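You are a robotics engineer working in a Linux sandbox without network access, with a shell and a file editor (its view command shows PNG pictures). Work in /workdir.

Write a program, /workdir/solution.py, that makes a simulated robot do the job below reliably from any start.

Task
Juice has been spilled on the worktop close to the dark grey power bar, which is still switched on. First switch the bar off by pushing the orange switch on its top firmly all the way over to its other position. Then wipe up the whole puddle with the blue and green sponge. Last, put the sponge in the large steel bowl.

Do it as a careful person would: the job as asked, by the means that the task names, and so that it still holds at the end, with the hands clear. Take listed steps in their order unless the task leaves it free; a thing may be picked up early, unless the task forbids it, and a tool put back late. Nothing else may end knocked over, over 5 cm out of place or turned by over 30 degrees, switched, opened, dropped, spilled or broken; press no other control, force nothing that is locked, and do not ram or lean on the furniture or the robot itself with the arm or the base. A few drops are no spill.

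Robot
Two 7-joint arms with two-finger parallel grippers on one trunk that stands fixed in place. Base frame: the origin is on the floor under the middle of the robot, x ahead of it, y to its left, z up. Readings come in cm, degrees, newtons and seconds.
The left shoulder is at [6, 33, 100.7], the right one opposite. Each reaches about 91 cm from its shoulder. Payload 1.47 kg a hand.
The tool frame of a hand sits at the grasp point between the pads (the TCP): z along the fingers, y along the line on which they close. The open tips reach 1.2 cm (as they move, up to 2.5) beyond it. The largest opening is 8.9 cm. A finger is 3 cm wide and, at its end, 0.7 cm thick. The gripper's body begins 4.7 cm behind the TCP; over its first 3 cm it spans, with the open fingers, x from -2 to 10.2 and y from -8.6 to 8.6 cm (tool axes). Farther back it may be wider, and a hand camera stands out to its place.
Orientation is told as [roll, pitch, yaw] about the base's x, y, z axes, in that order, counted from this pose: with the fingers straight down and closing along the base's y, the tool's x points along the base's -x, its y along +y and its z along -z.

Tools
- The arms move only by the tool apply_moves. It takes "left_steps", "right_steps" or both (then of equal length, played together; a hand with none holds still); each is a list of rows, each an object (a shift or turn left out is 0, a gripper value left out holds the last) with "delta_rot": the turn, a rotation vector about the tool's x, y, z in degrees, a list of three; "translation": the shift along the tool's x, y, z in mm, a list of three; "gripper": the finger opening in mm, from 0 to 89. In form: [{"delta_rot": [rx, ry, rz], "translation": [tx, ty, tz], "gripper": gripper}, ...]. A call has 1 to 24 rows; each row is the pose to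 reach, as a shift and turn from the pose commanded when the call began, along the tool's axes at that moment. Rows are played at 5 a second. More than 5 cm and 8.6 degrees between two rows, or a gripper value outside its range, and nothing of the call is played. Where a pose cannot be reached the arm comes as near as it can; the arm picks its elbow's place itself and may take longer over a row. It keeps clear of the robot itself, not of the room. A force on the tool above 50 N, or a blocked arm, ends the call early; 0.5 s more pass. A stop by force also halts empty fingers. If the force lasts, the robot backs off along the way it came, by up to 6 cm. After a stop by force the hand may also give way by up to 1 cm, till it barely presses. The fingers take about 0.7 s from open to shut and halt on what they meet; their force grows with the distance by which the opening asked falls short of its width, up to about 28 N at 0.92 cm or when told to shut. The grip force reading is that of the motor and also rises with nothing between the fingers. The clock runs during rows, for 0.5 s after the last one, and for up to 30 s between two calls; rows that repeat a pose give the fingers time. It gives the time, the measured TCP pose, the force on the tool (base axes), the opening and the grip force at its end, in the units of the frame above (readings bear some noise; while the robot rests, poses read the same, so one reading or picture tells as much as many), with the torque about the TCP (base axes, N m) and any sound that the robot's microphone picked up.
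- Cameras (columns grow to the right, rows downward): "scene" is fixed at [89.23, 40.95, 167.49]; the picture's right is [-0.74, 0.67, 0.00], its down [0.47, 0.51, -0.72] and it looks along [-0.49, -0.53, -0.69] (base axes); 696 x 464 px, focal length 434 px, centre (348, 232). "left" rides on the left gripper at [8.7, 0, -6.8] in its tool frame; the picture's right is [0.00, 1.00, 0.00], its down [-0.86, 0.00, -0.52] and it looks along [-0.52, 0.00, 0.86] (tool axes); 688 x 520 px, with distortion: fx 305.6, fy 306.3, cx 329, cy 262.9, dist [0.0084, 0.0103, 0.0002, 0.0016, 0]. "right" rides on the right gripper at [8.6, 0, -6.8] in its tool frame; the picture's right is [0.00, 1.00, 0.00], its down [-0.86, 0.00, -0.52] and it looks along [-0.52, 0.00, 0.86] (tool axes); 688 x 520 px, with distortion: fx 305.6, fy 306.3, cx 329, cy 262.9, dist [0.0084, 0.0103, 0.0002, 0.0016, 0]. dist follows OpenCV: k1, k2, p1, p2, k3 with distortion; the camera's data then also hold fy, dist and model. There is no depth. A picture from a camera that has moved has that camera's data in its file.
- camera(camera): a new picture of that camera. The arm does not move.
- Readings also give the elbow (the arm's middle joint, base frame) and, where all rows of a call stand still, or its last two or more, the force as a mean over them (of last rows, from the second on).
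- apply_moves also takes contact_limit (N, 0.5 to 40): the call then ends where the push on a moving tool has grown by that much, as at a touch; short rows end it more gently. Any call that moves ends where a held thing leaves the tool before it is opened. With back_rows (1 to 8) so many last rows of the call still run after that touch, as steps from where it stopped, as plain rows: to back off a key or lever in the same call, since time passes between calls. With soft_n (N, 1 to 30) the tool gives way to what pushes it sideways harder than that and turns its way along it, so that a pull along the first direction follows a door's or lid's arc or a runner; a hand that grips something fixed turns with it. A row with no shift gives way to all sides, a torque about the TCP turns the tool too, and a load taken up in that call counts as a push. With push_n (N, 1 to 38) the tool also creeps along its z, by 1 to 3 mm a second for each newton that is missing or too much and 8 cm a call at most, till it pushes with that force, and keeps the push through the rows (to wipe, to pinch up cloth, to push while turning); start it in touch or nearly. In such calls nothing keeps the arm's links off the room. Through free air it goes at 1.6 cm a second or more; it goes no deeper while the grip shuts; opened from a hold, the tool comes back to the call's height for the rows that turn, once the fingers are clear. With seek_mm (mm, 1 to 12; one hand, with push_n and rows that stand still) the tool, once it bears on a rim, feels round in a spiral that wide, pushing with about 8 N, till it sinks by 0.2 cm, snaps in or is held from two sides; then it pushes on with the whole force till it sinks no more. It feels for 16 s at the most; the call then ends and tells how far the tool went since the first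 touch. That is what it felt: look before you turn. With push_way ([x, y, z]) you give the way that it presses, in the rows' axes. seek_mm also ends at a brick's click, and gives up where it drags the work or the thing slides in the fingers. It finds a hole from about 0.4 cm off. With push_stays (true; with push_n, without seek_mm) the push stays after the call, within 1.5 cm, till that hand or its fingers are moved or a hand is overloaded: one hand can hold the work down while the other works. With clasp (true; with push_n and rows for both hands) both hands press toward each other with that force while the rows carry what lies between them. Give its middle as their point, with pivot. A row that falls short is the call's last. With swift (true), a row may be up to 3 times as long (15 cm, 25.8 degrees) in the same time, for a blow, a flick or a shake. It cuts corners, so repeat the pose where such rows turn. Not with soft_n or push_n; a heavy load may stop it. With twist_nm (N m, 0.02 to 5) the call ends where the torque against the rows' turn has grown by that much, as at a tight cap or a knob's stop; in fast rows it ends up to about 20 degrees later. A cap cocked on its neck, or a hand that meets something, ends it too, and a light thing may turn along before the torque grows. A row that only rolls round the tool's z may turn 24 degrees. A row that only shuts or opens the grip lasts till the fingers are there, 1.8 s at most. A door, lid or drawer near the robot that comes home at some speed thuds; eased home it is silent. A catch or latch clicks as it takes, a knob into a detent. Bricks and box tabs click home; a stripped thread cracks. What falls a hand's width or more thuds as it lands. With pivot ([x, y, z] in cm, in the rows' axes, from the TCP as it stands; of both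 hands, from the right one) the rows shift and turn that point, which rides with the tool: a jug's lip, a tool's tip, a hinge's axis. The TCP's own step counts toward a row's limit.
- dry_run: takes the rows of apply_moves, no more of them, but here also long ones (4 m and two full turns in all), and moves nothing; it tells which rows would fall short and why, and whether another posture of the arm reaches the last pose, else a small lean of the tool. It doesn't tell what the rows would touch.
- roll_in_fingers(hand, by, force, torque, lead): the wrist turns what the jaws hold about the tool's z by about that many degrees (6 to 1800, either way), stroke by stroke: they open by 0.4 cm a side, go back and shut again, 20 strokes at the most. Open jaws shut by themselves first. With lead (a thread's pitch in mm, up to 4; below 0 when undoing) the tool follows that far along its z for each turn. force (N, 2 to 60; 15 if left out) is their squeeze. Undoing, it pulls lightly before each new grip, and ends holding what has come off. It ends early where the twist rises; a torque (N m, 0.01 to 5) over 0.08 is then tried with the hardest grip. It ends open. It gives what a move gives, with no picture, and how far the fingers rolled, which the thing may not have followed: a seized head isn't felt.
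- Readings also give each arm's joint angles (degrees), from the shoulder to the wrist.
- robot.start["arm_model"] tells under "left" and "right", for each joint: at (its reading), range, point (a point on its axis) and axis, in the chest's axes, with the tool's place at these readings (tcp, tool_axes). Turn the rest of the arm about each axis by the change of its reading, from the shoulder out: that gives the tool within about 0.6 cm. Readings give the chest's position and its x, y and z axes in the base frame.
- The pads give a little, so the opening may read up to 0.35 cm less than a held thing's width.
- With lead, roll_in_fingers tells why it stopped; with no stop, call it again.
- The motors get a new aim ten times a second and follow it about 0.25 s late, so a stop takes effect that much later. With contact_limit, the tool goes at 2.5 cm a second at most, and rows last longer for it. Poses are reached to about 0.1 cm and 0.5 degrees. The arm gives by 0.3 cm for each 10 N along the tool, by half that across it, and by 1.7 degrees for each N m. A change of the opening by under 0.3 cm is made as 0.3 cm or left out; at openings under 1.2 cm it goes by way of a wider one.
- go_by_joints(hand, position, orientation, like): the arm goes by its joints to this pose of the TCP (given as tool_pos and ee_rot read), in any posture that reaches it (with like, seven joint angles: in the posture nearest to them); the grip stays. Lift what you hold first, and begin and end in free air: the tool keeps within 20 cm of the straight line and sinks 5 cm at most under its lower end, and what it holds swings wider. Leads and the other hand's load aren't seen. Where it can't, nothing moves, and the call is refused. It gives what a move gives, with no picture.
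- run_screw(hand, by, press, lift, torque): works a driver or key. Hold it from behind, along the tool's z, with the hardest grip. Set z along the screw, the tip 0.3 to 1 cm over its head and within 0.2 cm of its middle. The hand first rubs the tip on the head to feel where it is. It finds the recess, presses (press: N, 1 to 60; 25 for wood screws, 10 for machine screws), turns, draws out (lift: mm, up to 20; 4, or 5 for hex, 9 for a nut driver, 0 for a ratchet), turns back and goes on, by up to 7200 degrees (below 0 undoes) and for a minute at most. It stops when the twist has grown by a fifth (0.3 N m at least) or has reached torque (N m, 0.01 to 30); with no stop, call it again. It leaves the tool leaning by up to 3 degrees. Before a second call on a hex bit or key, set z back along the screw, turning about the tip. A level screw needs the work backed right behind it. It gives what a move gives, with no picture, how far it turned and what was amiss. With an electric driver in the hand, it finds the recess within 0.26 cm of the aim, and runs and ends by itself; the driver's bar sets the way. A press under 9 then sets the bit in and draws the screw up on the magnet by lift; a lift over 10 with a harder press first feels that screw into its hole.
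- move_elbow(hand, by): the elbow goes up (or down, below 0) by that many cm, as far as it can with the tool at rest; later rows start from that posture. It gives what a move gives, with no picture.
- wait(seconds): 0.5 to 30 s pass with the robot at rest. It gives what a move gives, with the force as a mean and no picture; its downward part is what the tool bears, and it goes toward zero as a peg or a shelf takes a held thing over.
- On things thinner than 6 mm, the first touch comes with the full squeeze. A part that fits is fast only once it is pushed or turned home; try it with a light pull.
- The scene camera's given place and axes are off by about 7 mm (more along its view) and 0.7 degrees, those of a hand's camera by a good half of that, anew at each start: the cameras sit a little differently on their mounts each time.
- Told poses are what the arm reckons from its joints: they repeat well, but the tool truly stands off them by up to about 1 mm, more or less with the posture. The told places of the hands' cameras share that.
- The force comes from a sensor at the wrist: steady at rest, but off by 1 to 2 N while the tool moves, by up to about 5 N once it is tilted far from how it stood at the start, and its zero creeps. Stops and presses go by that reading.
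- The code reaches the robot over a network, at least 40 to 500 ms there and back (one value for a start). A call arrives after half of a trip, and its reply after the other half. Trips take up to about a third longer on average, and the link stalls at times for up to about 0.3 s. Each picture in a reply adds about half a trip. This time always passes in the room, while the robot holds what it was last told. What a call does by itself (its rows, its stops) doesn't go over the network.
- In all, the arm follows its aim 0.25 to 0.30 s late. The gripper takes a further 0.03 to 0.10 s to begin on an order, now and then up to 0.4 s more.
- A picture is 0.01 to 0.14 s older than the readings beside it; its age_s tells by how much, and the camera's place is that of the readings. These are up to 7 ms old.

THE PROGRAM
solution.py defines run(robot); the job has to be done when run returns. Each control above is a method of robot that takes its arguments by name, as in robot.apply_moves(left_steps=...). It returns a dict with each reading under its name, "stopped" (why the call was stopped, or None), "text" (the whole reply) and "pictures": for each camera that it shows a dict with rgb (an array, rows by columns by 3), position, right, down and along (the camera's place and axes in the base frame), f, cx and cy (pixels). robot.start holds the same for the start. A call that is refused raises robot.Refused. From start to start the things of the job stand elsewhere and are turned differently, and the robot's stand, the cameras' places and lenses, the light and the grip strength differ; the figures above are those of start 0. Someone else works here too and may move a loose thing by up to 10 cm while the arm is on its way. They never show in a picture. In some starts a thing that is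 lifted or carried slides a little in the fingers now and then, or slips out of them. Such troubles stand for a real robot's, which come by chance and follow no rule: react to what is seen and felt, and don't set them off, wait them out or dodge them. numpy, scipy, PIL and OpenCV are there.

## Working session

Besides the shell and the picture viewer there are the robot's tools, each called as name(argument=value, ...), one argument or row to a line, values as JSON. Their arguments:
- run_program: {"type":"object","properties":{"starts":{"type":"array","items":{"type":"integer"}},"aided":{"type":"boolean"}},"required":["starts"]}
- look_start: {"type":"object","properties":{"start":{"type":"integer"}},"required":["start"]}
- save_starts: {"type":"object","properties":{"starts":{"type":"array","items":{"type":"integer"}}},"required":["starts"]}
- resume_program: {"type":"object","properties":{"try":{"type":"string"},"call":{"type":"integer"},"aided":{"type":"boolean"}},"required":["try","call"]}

Start 0 reads:
clock: 0.0
left_tool_pos: [36.47, 14.08, 121.61]
left_ee_rot: [0.1, 0.0, -0.1]
left_ft_force: [0.0, 0.0, 0.0]
left_ft_torque: [0.0, 0.0, 0.0]
left_width: 8.88
left_gripper_force: 0.0
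left_joint angles: [34.6, -15.9, -2.0, 91.6, -0.7, 104.3, -147.6]
left_elbow: [3.6, 34.79, 130.29]
right_tool_pos: [29.76, -11.9, 128.73]
right_ee_rot: [0.0, -0.1, 0.0]
right_ft_force: [0.0, 0.0, 0.0]
right_ft_torque: [0.0, 0.0, 0.0]
right_width: 8.88
right_gripper_force: 0.2
right_joint angles: [37.4, -14.8, 3.0, 76.5, 0.8, 118.1, -139.3]
right_elbow: [3.89, -34.2, 130.41]
chest position: [0.01, 0.01, 100.69]
chest axes: [[1.0, 0.0004, 0.0], [-0.0004, 1.0, 0.0], [0.0, 0.0, 1.0]]
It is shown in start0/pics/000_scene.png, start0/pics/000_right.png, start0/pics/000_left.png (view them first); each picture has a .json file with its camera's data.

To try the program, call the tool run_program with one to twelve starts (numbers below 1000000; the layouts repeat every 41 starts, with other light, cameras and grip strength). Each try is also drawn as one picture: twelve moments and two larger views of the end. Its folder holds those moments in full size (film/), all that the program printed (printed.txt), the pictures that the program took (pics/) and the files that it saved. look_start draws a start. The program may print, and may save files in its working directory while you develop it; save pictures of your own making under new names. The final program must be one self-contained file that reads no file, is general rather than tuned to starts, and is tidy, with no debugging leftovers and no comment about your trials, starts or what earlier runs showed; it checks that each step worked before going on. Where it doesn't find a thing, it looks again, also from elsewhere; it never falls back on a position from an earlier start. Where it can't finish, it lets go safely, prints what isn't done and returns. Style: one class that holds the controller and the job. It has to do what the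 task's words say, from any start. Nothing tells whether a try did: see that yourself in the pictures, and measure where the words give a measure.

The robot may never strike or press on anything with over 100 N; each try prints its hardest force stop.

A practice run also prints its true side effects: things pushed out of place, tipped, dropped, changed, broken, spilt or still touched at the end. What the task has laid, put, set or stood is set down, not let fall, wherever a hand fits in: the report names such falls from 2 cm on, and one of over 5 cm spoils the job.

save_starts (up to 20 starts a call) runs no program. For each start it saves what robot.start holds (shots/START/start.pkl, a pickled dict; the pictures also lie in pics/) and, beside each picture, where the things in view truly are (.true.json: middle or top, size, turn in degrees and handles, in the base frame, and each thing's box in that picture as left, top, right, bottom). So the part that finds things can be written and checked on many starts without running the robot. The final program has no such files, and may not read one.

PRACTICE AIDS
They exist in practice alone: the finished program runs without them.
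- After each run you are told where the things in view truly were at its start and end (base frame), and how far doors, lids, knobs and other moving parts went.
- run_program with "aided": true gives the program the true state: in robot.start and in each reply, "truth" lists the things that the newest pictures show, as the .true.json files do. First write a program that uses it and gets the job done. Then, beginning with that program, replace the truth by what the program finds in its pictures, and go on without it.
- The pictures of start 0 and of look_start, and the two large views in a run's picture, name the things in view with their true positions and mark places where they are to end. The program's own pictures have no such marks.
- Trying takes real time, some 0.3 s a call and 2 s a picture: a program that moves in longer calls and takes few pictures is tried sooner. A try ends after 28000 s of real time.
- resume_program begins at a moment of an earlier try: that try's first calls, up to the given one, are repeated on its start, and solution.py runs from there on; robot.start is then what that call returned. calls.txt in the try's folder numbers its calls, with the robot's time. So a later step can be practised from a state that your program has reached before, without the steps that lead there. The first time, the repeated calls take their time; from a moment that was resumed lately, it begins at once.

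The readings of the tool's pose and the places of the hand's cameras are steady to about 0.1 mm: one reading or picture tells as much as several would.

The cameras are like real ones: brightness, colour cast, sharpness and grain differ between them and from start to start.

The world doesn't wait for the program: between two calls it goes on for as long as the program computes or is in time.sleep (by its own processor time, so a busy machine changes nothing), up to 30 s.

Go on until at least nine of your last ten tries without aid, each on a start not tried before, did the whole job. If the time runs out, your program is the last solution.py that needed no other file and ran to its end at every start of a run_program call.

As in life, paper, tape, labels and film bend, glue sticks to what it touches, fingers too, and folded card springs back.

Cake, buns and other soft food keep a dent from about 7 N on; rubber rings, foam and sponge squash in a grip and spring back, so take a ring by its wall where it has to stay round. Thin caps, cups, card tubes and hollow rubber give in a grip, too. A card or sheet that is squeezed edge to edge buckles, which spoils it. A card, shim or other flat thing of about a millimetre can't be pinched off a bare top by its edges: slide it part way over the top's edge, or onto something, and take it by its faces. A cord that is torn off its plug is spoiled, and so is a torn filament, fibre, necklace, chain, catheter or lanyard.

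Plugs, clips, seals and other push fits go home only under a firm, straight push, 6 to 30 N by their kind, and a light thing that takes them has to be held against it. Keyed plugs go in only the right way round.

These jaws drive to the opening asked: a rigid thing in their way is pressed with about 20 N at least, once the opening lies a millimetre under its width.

```bash
cd /workdir; ls -laR . | head -50; cat start0/pics/*.json; nproc; python3 -V; pip list 2>/dev/null
```

```text
.:
total 16
drwxr-xr-x  4 agent agent 4096 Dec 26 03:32 .
drwxr-xr-x 22 root  root  4096 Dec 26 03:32 ..
drwxr-xr-x  2 agent agent 4096 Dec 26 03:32 pics
drwxr-xr-x  3 agent agent 4096 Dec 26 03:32 start0

./pics:
total 8
drwxr-xr-x 2 agent agent 4096 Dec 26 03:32 .
drwxr-xr-x 4 agent agent 4096 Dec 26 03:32 ..

./start0:
total 12
drwxr-xr-x 3 agent agent 4096 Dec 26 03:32 .
drwxr-xr-x 4 agent agent 4096 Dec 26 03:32 ..
drwxr-xr-x 2 agent agent 4096 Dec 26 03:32 pics

./start0/pics:
total 1444
drwxr-xr-x 2 agent agent   4096 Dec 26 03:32 .
drwxr-xr-x 3 agent agent   4096 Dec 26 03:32 ..
-rw-r--r-- 1 agent agent    270 Jan  1  1970 000_left.json
-rw-r--r-- 1 agent agent 536428 Jan  1  1970 000_left.png
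-rw-r--r-- 1 agent agent    270 Jan  1  1970 000_right.json
-rw-r--r-- 1 agent agent 423409 Jan  1  1970 000_right.png
-rw-r--r-- 1 agent agent    196 Jan  1  1970 000_scene.json
-rw-r--r-- 1 agent agent 495375 Jan  1  1970 000_scene.png
{"position": [27.86, 14.13, 128.43], "right": [0.0012, 1.0, 0.0024], "down": [0.8552, -0.0023, 0.5183], "along": [0.5183, 0.0014, -0.8552], "f": 305.6, "cx": 329.0, "cy": 262.9, "fy": 306.3, "dist": [0.0084, 0.0103, 0.0002, 0.0016, 0], "model": "radial", "age_s": 0.074}{"position": [21.07, -11.93, 135.52], "right": [0.0004, 1.0, 0.001], "down": [0.8548, -0.0008, 0.5189], "along": [0.5189, 0.0007, -0.8548], "f": 305.6, "cx": 329.0, "cy": 262.9, "fy": 306.3, "dist": [0.0084, 0.0103, 0.0002, 0.0016, 0], "model": "radial", "age_s": 0.074}{"position": [89.23, 40.95, 167.49], "right": [-0.7382, 0.6746, 0.0], "down": [0.4653, 0.5091, -0.7241], "along": [-0.4885, -0.5345, -0.6897], "f": 433.7, "cx": 348.0, "cy": 232.0, "age_s": 0.077}2
Python 3.13.15
```

View /workdir/start0/pics/000_scene.png

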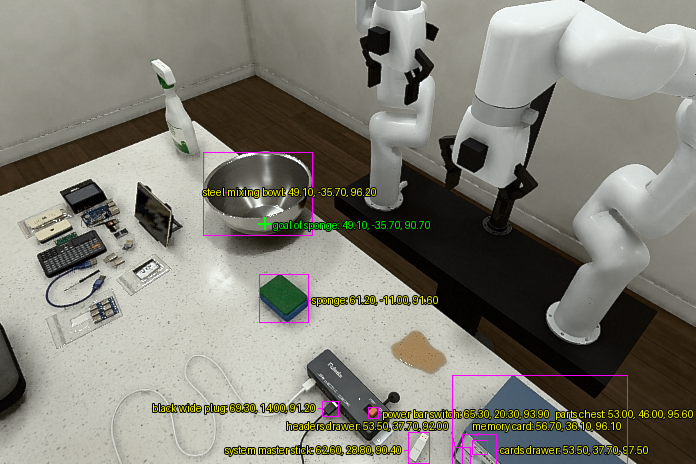

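View /workdir/start0/pics/000_right.png

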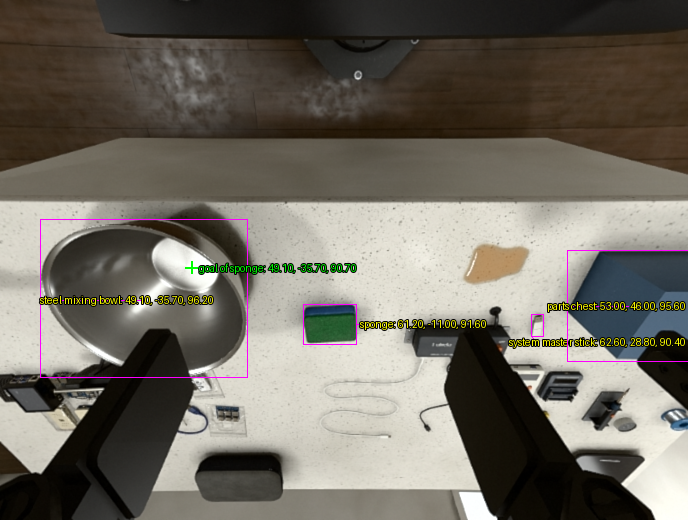

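View /workdir/start0/pics/000_left.png

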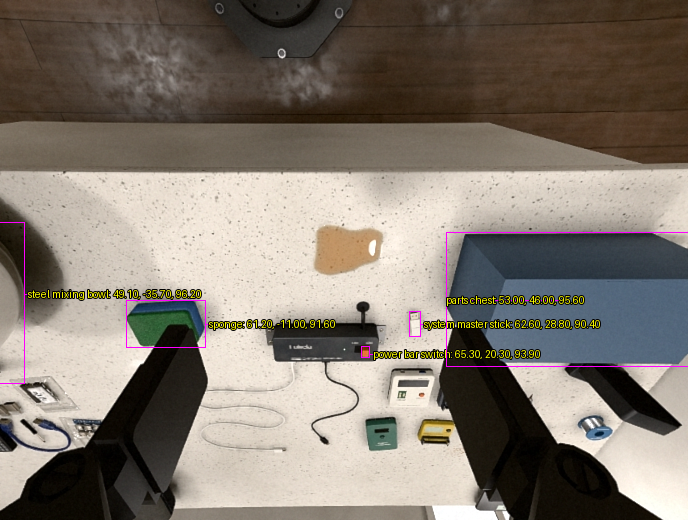

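save_starts(
  starts=[0,1,2,3,4,5,6,7,8,9,10,11,12,13,14,15,16,17,18,19],
)

```text
shots/0: start.pkl, pics/000_scene.true.json, pics/000_right.true.json, pics/000_left.true.json
shots/1: start.pkl, pics/000_scene.true.json, pics/000_right.true.json, pics/000_left.true.json
shots/2: start.pkl, pics/000_scene.true.json, pics/000_right.true.json, pics/000_left.true.json
shots/3: start.pkl, pics/000_scene.true.json, pics/000_right.true.json, pics/000_left.true.json
shots/4: start.pkl, pics/000_scene.true.json, pics/000_right.true.json, pics/000_left.true.json
shots/5: start.pkl, pics/000_scene.true.json, pics/000_right.true.json, pics/000_left.true.json
shots/6: start.pkl, pics/000_scene.true.json, pics/000_right.true.json, pics/000_left.true.json
shots/7: start.pkl, pics/000_scene.true.json, pics/000_right.true.json, pics/000_left.true.json
shots/8: start.pkl, pics/000_scene.true.json, pics/000_right.true.json, pics/000_left.true.json
shots/9: start.pkl, pics/000_scene.true.json, pics/000_right.true.json, pics/000_left.true.json
shots/10: start.pkl, pics/000_scene.true.json, pics/000_right.true.json, pics/000_left.true.json
shots/11: start.pkl, pics/000_scene.true.json, pics/000_right.true.json, pics/000_left.true.json
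shots/12: start.pkl, pics/000_scene.true.json, pics/000_right.true.json, pics/000_left.true.json
shots/13: start.pkl, pics/000_scene.true.json, pics/000_right.true.json, pics/000_left.true.json
shots/14: start.pkl, pics/000_scene.true.json, pics/000_right.true.json, pics/000_left.true.json
shots/15: start.pkl, pics/000_scene.true.json, pics/000_right.true.json, pics/000_left.true.json
shots/16: start.pkl, pics/000_scene.true.json, pics/000_right.true.json, pics/000_left.true.json
shots/17: start.pkl, pics/000_scene.true.json, pics/000_right.true.json, pics/000_left.true.json
shots/18: start.pkl, pics/000_scene.true.json, pics/000_right.true.json, pics/000_left.true.json
shots/19: start.pkl, pics/000_scene.true.json, pics/000_right.true.json, pics/000_left.true.json
```

```bash
cd /workdir; ls -R shots/0; for f in shots/0/pics/*.true.json; do echo $f; cat $f; echo; done; python3 -c "
import pickle
d=pickle.load(open('shots/0/start.pkl','rb'))
for k,v in d.items():
    if k=='pictures':
        for c,p in v.items():
            print(c,{a:(b if a!='rgb' else b.shape) for a,b in p.items()})
    else: print(k,repr(v))
import numpy,scipy,cv2,PIL;print(numpy.__version__,scipy.__version__,cv2.__version__)
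"
```

```text
shots/0:
pics
start.pkl

shots/0/pics:
000_left.json
000_left.png
000_left.true.json
000_right.json
000_right.png
000_right.true.json
000_scene.json
000_scene.png
000_scene.true.json
shots/0/pics/000_left.true.json
{"time_s": 0.0, "things": [{"name": "power bar switch", "centre": [65.3, 20.3, 93.9], "handles": [[65.3, 20.3, 94.0]], "moves": "slides", "axis": [0.0, 1.0, 0.0], "now": 1.0, "shut_open": [0.0, 1.0], "box": [361, 346, 369, 357]}, {"name": "sponge", "centre": [61.2, -11.0, 91.6], "corners": [[57.9, -6.7, 90.3], [58.5, -15.7, 90.3], [64.5, -15.2, 90.3], [63.9, -6.3, 91.7]], "top_z": 93.2, "box": [126, 300, 205, 347]}, {"name": "steel mixing bowl", "centre": [49.1, -35.7, 96.2], "size": [26.0, 25.6, 12.5], "yaw": 100.0, "tilt": 0, "foot_top_z": [90.0, 102.5], "box": [-29, 222, 24, 383]}, {"name": "cards drawer", "centre": [53.5, 37.7, 97.5], "handles": [[60.5, 37.7, 97.2]], "moves": "slides", "axis": [1.0, 0.0, 0.0], "now": 0.0, "shut_open": [0.0, 10.0]}, {"name": "memory card", "centre": [56.7, 36.1, 96.1], "size": [2.4, 0.2, 3.2], "yaw": 85.0, "tilt": 90, "foot_top_z": [96.0, 96.2]}, {"name": "headers drawer", "centre": [53.5, 37.7, 92.0], "handles": [[60.5, 37.7, 91.8]], "moves": "slides", "axis": [1.0, 0.0, 0.0], "now": 0.0, "shut_open": [0.0, 10.0]}, {"name": "system master stick", "centre": [62.6, 28.8, 90.4], "size": [1.5, 0.7, 4.9], "yaw": 102.0, "tilt": 90, "foot_top_z": [90.0, 90.7], "box": [409, 311, 420, 336]}, {"name": "parts chest", "centre": [53.0, 46.0, 95.6], "size": [25.2, 13.0, 11.2], "yaw": 90.0, "tilt": 0, "foot_top_z": [90.0, 101.2], "box": [446, 232, 690, 366]}, {"name": "black wide plug", "centre": [69.3, 14.0, 91.2], "size": [1.5, 0.7, 4.0], "yaw": 90.0, "tilt": 90, "foot_top_z": [90.8, 91.6]}]}
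shots/0/pics/000_right.true.json
{"time_s": 0.0, "things": [{"name": "power bar switch", "centre": [65.3, 20.3, 93.9], "handles": [[65.3, 20.3, 94.0]], "moves": "slides", "axis": [0.0, 1.0, 0.0], "now": 1.0, "shut_open": [0.0, 1.0]}, {"name": "sponge", "centre": [61.2, -11.0, 91.6], "corners": [[57.9, -6.7, 90.3], [58.5, -15.7, 90.3], [64.5, -15.2, 90.3], [63.9, -6.3, 91.7]], "top_z": 93.2, "box": [303, 304, 356, 344]}, {"name": "steel mixing bowl", "centre": [49.1, -35.7, 96.2], "size": [26.0, 25.6, 12.5], "yaw": 100.0, "tilt": 0, "foot_top_z": [90.0, 102.5], "box": [40, 219, 247, 377]}, {"name": "cards drawer", "centre": [53.5, 37.7, 97.5], "handles": [[60.5, 37.7, 97.2]], "moves": "slides", "axis": [1.0, 0.0, 0.0], "now": 0.0, "shut_open": [0.0, 10.0]}, {"name": "memory card", "centre": [56.7, 36.1, 96.1], "size": [2.4, 0.2, 3.2], "yaw": 85.0, "tilt": 90, "foot_top_z": [96.0, 96.2]}, {"name": "headers drawer", "centre": [53.5, 37.7, 92.0], "handles": [[60.5, 37.7, 91.8]], "moves": "slides", "axis": [1.0, 0.0, 0.0], "now": 0.0, "shut_open": [0.0, 10.0]}, {"name": "system master stick", "centre": [62.6, 28.8, 90.4], "size": [1.5, 0.7, 4.9], "yaw": 102.0, "tilt": 90, "foot_top_z": [90.0, 90.7], "box": [531, 314, 543, 336]}, {"name": "parts chest", "centre": [53.0, 46.0, 95.6], "size": [25.2, 13.0, 11.2], "yaw": 90.0, "tilt": 0, "foot_top_z": [90.0, 101.2], "box": [567, 250, 690, 361]}, {"name": "black wide plug", "centre": [69.3, 14.0, 91.2], "size": [1.5, 0.7, 4.0], "yaw": 90.0, "tilt": 90, "foot_top_z": [90.8, 91.6]}]}
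shots/0/pics/000_scene.true.json
{"time_s": 0.0, "things": [{"name": "power bar switch", "centre": [65.3, 20.3, 93.9], "handles": [[65.3, 20.3, 94.0]], "moves": "slides", "axis": [0.0, 1.0, 0.0], "now": 1.0, "shut_open": [0.0, 1.0], "box": [368, 407, 378, 418]}, {"name": "sponge", "centre": [61.2, -11.0, 91.6], "corners": [[57.9, -6.7, 90.3], [58.5, -15.7, 90.3], [64.5, -15.2, 90.3], [63.9, -6.3, 91.7]], "top_z": 93.2, "box": [259, 274, 308, 322]}, {"name": "steel mixing bowl", "centre": [49.1, -35.7, 96.2], "size": [26.0, 25.6, 12.5], "yaw": 100.0, "tilt": 0, "foot_top_z": [90.0, 102.5], "box": [203, 152, 312, 235]}, {"name": "cards drawer", "centre": [53.5, 37.7, 97.5], "handles": [[60.5, 37.7, 97.2]], "moves": "slides", "axis": [1.0, 0.0, 0.0], "now": 0.0, "shut_open": [0.0, 10.0], "box": [462, 434, 496, 464]}, {"name": "memory card", "centre": [56.7, 36.1, 96.1], "size": [2.4, 0.2, 3.2], "yaw": 85.0, "tilt": 90, "foot_top_z": [96.0, 96.2], "box": [472, 440, 487, 454]}, {"name": "headers drawer", "centre": [53.5, 37.7, 92.0], "handles": [[60.5, 37.7, 91.8]], "moves": "slides", "axis": [1.0, 0.0, 0.0], "now": 0.0, "shut_open": [0.0, 10.0], "box": [455, 447, 470, 464]}, {"name": "system master stick", "centre": [62.6, 28.8, 90.4], "size": [1.5, 0.7, 4.9], "yaw": 102.0, "tilt": 90, "foot_top_z": [90.0, 90.7], "box": [408, 432, 429, 463]}, {"name": "parts chest", "centre": [53.0, 46.0, 95.6], "size": [25.2, 13.0, 11.2], "yaw": 90.0, "tilt": 0, "foot_top_z": [90.0, 101.2], "box": [452, 375, 627, 464]}, {"name": "black wide plug", "centre": [69.3, 14.0, 91.2], "size": [1.5, 0.7, 4.0], "yaw": 90.0, "tilt": 90, "foot_top_z": [90.8, 91.6], "box": [322, 401, 338, 416]}]}
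stopped None
text 'clock: 0.0\nleft_tool_pos: [36.47, 14.08, 121.61]\nleft_ee_rot: [0.1, 0.0, -0.1]\nleft_ft_force: [0.0, 0.0, 0.0]\nleft_ft_torque: [0.0, 0.0, 0.0]\nleft_width: 8.88\nleft_gripper_force: 0.0\nleft_joint angles: [34.6, -15.9, -2.0, 91.6, -0.7, 104.3, -147.6]\nleft_elbow: [3.6, 34.79, 130.29]\nright_tool_pos: [29.76, -11.9, 128.73]\nright_ee_rot: [0.0, -0.1, 0.0]\nright_ft_force: [0.0, 0.0, 0.0]\nright_ft_torque: [0.0, 0.0, 0.0]\nright_width: 8.88\nright_gripper_force: 0.2\nright_joint angles: [37.4, -14.8, 3.0, 76.5, 0.8, 118.1, -139.3]\nright_elbow: [3.89, -34.2, 130.41]\nchest position: [0.01, 0.01, 100.69]\nchest axes: [[1.0, 0.0004, 0.0], [-0.0004, 1.0, 0.0], [0.0, 0.0, 1.0]]'
clock 0.0
left_tool_pos [36.47, 14.08, 121.61]
left_ee_rot [0.1, 0.0, -0.1]
left_ft_force [0.0, 0.0, 0.0]
left_ft_torque [0.0, 0.0, 0.0]
left_width 8.88
left_gripper_force 0.0
left_joint angles [34.6, -15.9, -2.0, 91.6, -0.7, 104.3, -147.6]
left_elbow [3.6, 34.79, 130.29]
right_tool_pos [29.76, -11.9, 128.73]
right_ee_rot [0.0, -0.1, 0.0]
right_ft_force [0.0, 0.0, 0.0]
right_ft_torque [0.0, 0.0, 0.0]
right_width 8.88
right_gripper_force 0.2
right_joint angles [37.4, -14.8, 3.0, 76.5, 0.8, 118.1, -139.3]
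right_elbow [3.89, -34.2, 130.41]
chest position [0.01, 0.01, 100.69]
chest axes [[1.0, 0.0004, 0.0], [-0.0004, 1.0, 0.0], [0.0, 0.0, 1.0]]
scene {'position': array([ 89.23,  40.95, 167.49]), 'right': array([-0.7382,  0.6746,  0.    ]), 'down': array([ 0.4653,  0.5091, -0.7241]), 'along': array([-0.4885, -0.5345, -0.6897]), 'f': 433.7, 'cx': 348.0, 'cy': 232.0, 'age_s': 0.077, 'rgb': (464, 696, 3)}
right {'position': array([ 21.07, -11.93, 135.52]), 'right': array([4.e-04, 1.e+00, 1.e-03]), 'down': array([ 8.548e-01, -8.000e-04,  5.189e-01]), 'along': array([ 5.189e-01,  7.000e-04, -8.548e-01]), 'f': 305.6, 'cx': 329.0, 'cy': 262.9, 'fy': 306.3, 'dist': array([0.0084, 0.0103, 0.0002, 0.0016, 0.    ]), 'model': 'radial', 'age_s': 0.074, 'rgb': (520, 688, 3)}
left {'position': array([ 27.86,  14.13, 128.43]), 'right': array([0.0012, 1.    , 0.0024]), 'down': array([ 0.8552, -0.0023,  0.5183]), 'along': array([ 0.5183,  0.0014, -0.8552]), 'f': 305.6, 'cx': 329.0, 'cy': 262.9, 'fy': 306.3, 'dist': array([0.0084, 0.0103, 0.0002, 0.0016, 0.    ]), 'model': 'radial', 'age_s': 0.074, 'rgb': (520, 688, 3)}
arm_model {'left': {'at': [34.59, -15.91, -2.01, 91.64, -0.69, 104.31, -147.6], 'range': [[-175.0, 175.0], [-116.0, 118.0], [-175.0, 175.0], [-3.0, 181.0], [-175.0, 175.0], [-95.0, 178.0], [-175.0, 175.0]], 'point': [[6.0, 33.0, 0.0], [6.0, 33.0, 0.0], [-0.61, 37.56, 28.18], [3.64, 34.85, 29.62], [30.06, 18.09, 45.57], [30.06, 18.09, 45.57], [36.48, 14.03, 35.86]], 'axis': [[0.0, 0.0, -1.0], [0.5677, 0.8232, 0.0], [0.2257, -0.1557, -0.9617], [0.5396, 0.8418, -0.0096], [-0.8172, 0.521, -0.2464], [0.5372, 0.8435, 0.0021], [-0.0004, -0.0022, 1.0]], 'slides': [False, False, False, False, False, False, False], 'tcp': [36.48, 14.07, 20.88], 'tool_axes': [[-1.0, 0.0015, -0.0004], [0.0015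, 1.0, 0.0022], [0.0004, 0.0022, -1.0]]}, 'right': {'at': [37.41, -14.78, 2.96, 76.55, 0.83, 118.13, -139.31], 'range': [[-175.0, 175.0], [-116.0, 118.0], [-175.0, 175.0], [-3.0, 181.0], [-175.0, 175.0], [-95.0, 178.0], [-175.0, 175.0]], 'point': [[6.0, -33.0, 0.0], [6.0, -33.0, 0.0], [0.06, -37.54, 28.33], [3.92, -34.25, 29.67], [23.96, -16.87, 52.69], [23.96, -16.87, 52.69], [29.74, -11.92, 43.0]], 'axis': [[0.0, 0.0, 1.0], [-0.6076, 0.7943, 0.0], [-0.2027, -0.155, 0.9669], [-0.6464, 0.7629, -0.0132], [0.6683, 0.5744, 0.4728], [-0.6516, 0.7585, -0.0005], [0.0014, 0.0006, -1.0]], 'slides': [False, False, False, False, False, False, False], 'tcp': [29.76, -11.91, 28.02], 'tool_axes': [[-1.0, 0.0004, -0.0014], [0.0004, 1.0, 0.0006], [0.0014, 0.0006, -1.0]]}}
2.3.5 1.16.1 4.12.0
```

save_starts(
  starts=[20,21,22,23,24,25,26,27,28,29,30],
)

```text
start 20: the simulator could not run this start; take another
shots/21: start.pkl, pics/000_scene.true.json, pics/000_right.true.json, pics/000_left.true.json
shots/22: start.pkl, pics/000_scene.true.json, pics/000_right.true.json, pics/000_left.true.json
shots/23: start.pkl, pics/000_scene.true.json, pics/000_right.true.json, pics/000_left.true.json
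shots/24: start.pkl, pics/000_scene.true.json, pics/000_right.true.json, pics/000_left.true.json
shots/25: start.pkl, pics/000_scene.true.json, pics/000_right.true.json, pics/000_left.true.json
shots/26: start.pkl, pics/000_scene.true.json, pics/000_right.true.json, pics/000_left.true.json
shots/27: start.pkl, pics/000_scene.true.json, pics/000_right.true.json, pics/000_left.true.json
shots/28: start.pkl, pics/000_scene.true.json, pics/000_right.true.json, pics/000_left.true.json
shots/29: start.pkl, pics/000_scene.true.json, pics/000_right.true.json, pics/000_left.true.json
shots/30: start.pkl, pics/000_scene.true.json, pics/000_right.true.json, pics/000_left.true.json
```

```bash
cd /workdir; mkdir -p view; cat > mont.py <<'E'
import pickle,numpy as np,cv2,sys,json
def L(s): return pickle.load(open(f'shots/{s}/start.pkl','rb'))
def mont(ims,cols,name,scale=1):
    h=max(i.shape[0] for i in ims);w=max(i.shape[1] for i in ims)
    rows=(len(ims)+cols-1)//cols
    M=np.zeros((rows*h,cols*w,3),np.uint8)
    for k,i in enumerate(ims): M[k//cols*h:k//cols*h+i.shape[0],k%cols*w:k%cols*w+i.shape[1]]=i
    if scale!=1: M=cv2.resize(M,None,fx=scale,fy=scale,interpolation=cv2.INTER_AREA if scale<1 else cv2.INTER_CUBIC)
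    cv2.imwrite(name,M[...,::-1])
def lab(i,t):
    i=i.copy();cv2.putText(i,str(t),(5,25),0,0.8,(255,0,0),2);return i
if __name__=='__main__':
    for k in range(0,20,10):
        mont([lab(L(s)['pictures']['scene']['rgb'],s) for s in range(k+1,k+10)],3,f'view/scene{k}.png',0.9)
    for s in range(20):
        d=L(s);T={}
        for c in ['scene','left','right']:
            for t in json.load(open(f'shots/{s}/pics/000_{c}.true.json'))['things']: T[t['name']]=t
        sw=T.get('power bar switch',{})
        print(s,d['left_tool_pos'],d['right_tool_pos'],'sw',sw.get('centre'),sw.get('axis'),sw.get('now'),sw.get('shut_open'),'sp',T['sponge']['centre'],'bowl',T['steel mixing bowl']['centre'],T['steel mixing bowl']['size'],len(T))
E
python3 mont.py
```

```text
0 [36.47, 14.08, 121.61] [29.76, -11.9, 128.73] sw [65.3, 20.3, 93.9] [0.0, 1.0, 0.0] 1.0 [0.0, 1.0] sp [61.2, -11.0, 91.6] bowl [49.1, -35.7, 96.2] [26.0, 25.6, 12.5] 9
1 [34.85, 17.84, 121.58] [36.35, -14.47, 121.59] sw [65.3, 15.3, 93.9] [0.0, 1.0, 0.0] 1.0 [0.0, 1.0] sp [64.2, -7.8, 91.6] bowl [51.0, -30.2, 96.2] [26.0, 25.6, 12.5] 12
2 [30.96, 8.33, 126.73] [30.62, -24.4, 125.3] sw [60.3, 10.3, 93.9] [0.0, 1.0, 0.0] 1.0 [0.0, 1.0] sp [48.4, -21.5, 91.6] bowl [43.5, -51.3, 96.2] [26.0, 25.6, 12.5] 7
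3 [29.24, 12.96, 131.05] [28.01, -15.62, 129.85] sw [60.3, 10.3, 93.9] [0.0, 1.0, 0.0] 1.0 [0.0, 1.0] sp [53.7, 0.1, 91.6] bowl [47.6, -30.4, 96.2] [26.0, 25.6, 12.5] 4
4 [29.58, 12.33, 127.54] [29.99, -11.38, 125.72] sw [60.3, 15.3, 93.9] [0.0, 1.0, 0.0] 1.0 [0.0, 1.0] sp [49.3, 0.5, 91.6] bowl [48.6, -27.7, 96.2] [26.0, 25.6, 12.5] 4
5 [37.01, 12.86, 121.57] [28.75, -14.1, 129.93] sw [60.3, 15.3, 93.9] [0.0, 1.0, 0.0] 1.0 [0.0, 1.0] sp [51.9, -3.2, 91.6] bowl [47.1, -30.4, 96.2] [26.0, 25.6, 12.5] 10
6 [28.73, 14.14, 130.91] [30.45, -9.95, 128.36] sw [70.3, 15.3, 93.9] [0.0, 1.0, 0.0] 1.0 [0.0, 1.0] sp [52.6, -4.3, 91.6] bowl [53.7, -36.0, 96.2] [26.0, 25.6, 12.5] 3
7 [34.85, 17.77, 125.72] [36.44, -14.13, 125.54] sw [65.3, 15.3, 93.9] [0.0, 1.0, 0.0] 1.0 [0.0, 1.0] sp [43.7, -4.6, 91.6] bowl [58.0, -24.0, 96.2] [26.0, 25.6, 12.5] 9
8 [28.1, 15.45, 128.78] [38.02, -9.47, 121.6] sw [65.3, 15.3, 93.9] [0.0, 1.0, 0.0] 1.0 [0.0, 1.0] sp [50.5, -2.2, 91.6] bowl [58.0, -24.0, 96.2] [26.0, 25.6, 12.5] 3
9 [29.35, 12.86, 128.5] [35.18, -17.25, 125.17] sw [70.3, 15.3, 93.9] [0.0, 1.0, 0.0] 1.0 [0.0, 1.0] sp [70.7, -5.8, 91.6] bowl [63.0, -24.0, 96.2] [26.0, 25.6, 12.5] 3
10 [35.48, 16.52, 121.63] [29.66, -12.13, 130.2] sw [65.3, 15.3, 93.9] [0.0, 1.0, 0.0] 1.0 [0.0, 1.0] sp [48.9, -7.9, 91.6] bowl [54.7, -30.6, 96.2] [26.0, 25.6, 12.5] 9
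11 [33.44, 20.43, 127.05] [37.93, -9.63, 121.63] sw [65.3, 15.3, 93.9] [0.0, 1.0, 0.0] 1.0 [0.0, 1.0] sp [54.7, 2.1, 91.6] bowl [50.5, -28.3, 96.2] [26.0, 25.6, 12.5] 11
12 [33.59, 20.11, 126.92] [30.56, -9.66, 130.0] sw [65.3, 20.3, 93.9] [0.0, 1.0, 0.0] 1.0 [0.0, 1.0] sp [47.0, 4.9, 91.6] bowl [54.1, -26.5, 96.2] [26.0, 25.6, 12.5] 7
13 [34.81, 17.94, 121.6] [37.36, -11.54, 121.54] sw [60.3, 15.3, 93.9] [0.0, 1.0, 0.0] 1.0 [0.0, 1.0] sp [53.4, 0.6, 91.6] bowl [49.5, -26.5, 96.2] [26.0, 25.6, 12.5] 14
14 [35.26, 17.0, 121.56] [36.2, -14.74, 124.92] sw [60.3, 15.3, 93.9] [0.0, 1.0, 0.0] 1.0 [0.0, 1.0] sp [50.3, -1.9, 91.6] bowl [51.1, -25.0, 96.2] [26.0, 25.6, 12.5] 7
15 [30.17, 10.7, 126.54] [34.83, -17.82, 126.54] sw [70.3, 15.3, 93.9] [0.0, 1.0, 0.0] 1.0 [0.0, 1.0] sp [47.0, -8.4, 91.6] bowl [54.8, -41.2, 96.2] [26.0, 25.6, 12.5] 3
16 [33.81, 19.88, 127.82] [30.61, -9.52, 125.01] sw [60.3, 15.3, 93.9] [0.0, 1.0, 0.0] 1.0 [0.0, 1.0] sp [57.2, -5.1, 91.7] bowl [54.5, -28.6, 96.2] [26.0, 25.6, 12.5] 5
17 [33.73, 61.92, 121.57] [36.22, -15.03, 124.61] sw [65.3, 15.3, 93.9] [0.0, 1.0, 0.0] 1.0 [0.0, 1.0] sp [46.5, -0.4, 91.6] bowl [58.0, -26.0, 96.2] [26.0, 25.6, 12.5] 11
18 [36.27, 14.75, 121.58] [29.27, -13.07, 127.86] sw [65.3, 10.3, 93.9] [0.0, 1.0, 0.0] 1.0 [0.0, 1.0] sp [43.1, -6.6, 91.6] bowl [52.6, -34.3, 96.2] [26.0, 25.6, 12.5] 10
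19 [29.51, 12.53, 128.51] [35.99, -15.37, 121.62] sw [65.3, 15.3, 93.9] [0.0, 1.0, 0.0] 1.0 [0.0, 1.0] sp [42.2, -1.7, 91.6] bowl [52.2, -29.6, 96.2] [26.0, 25.6, 12.5] 4
```

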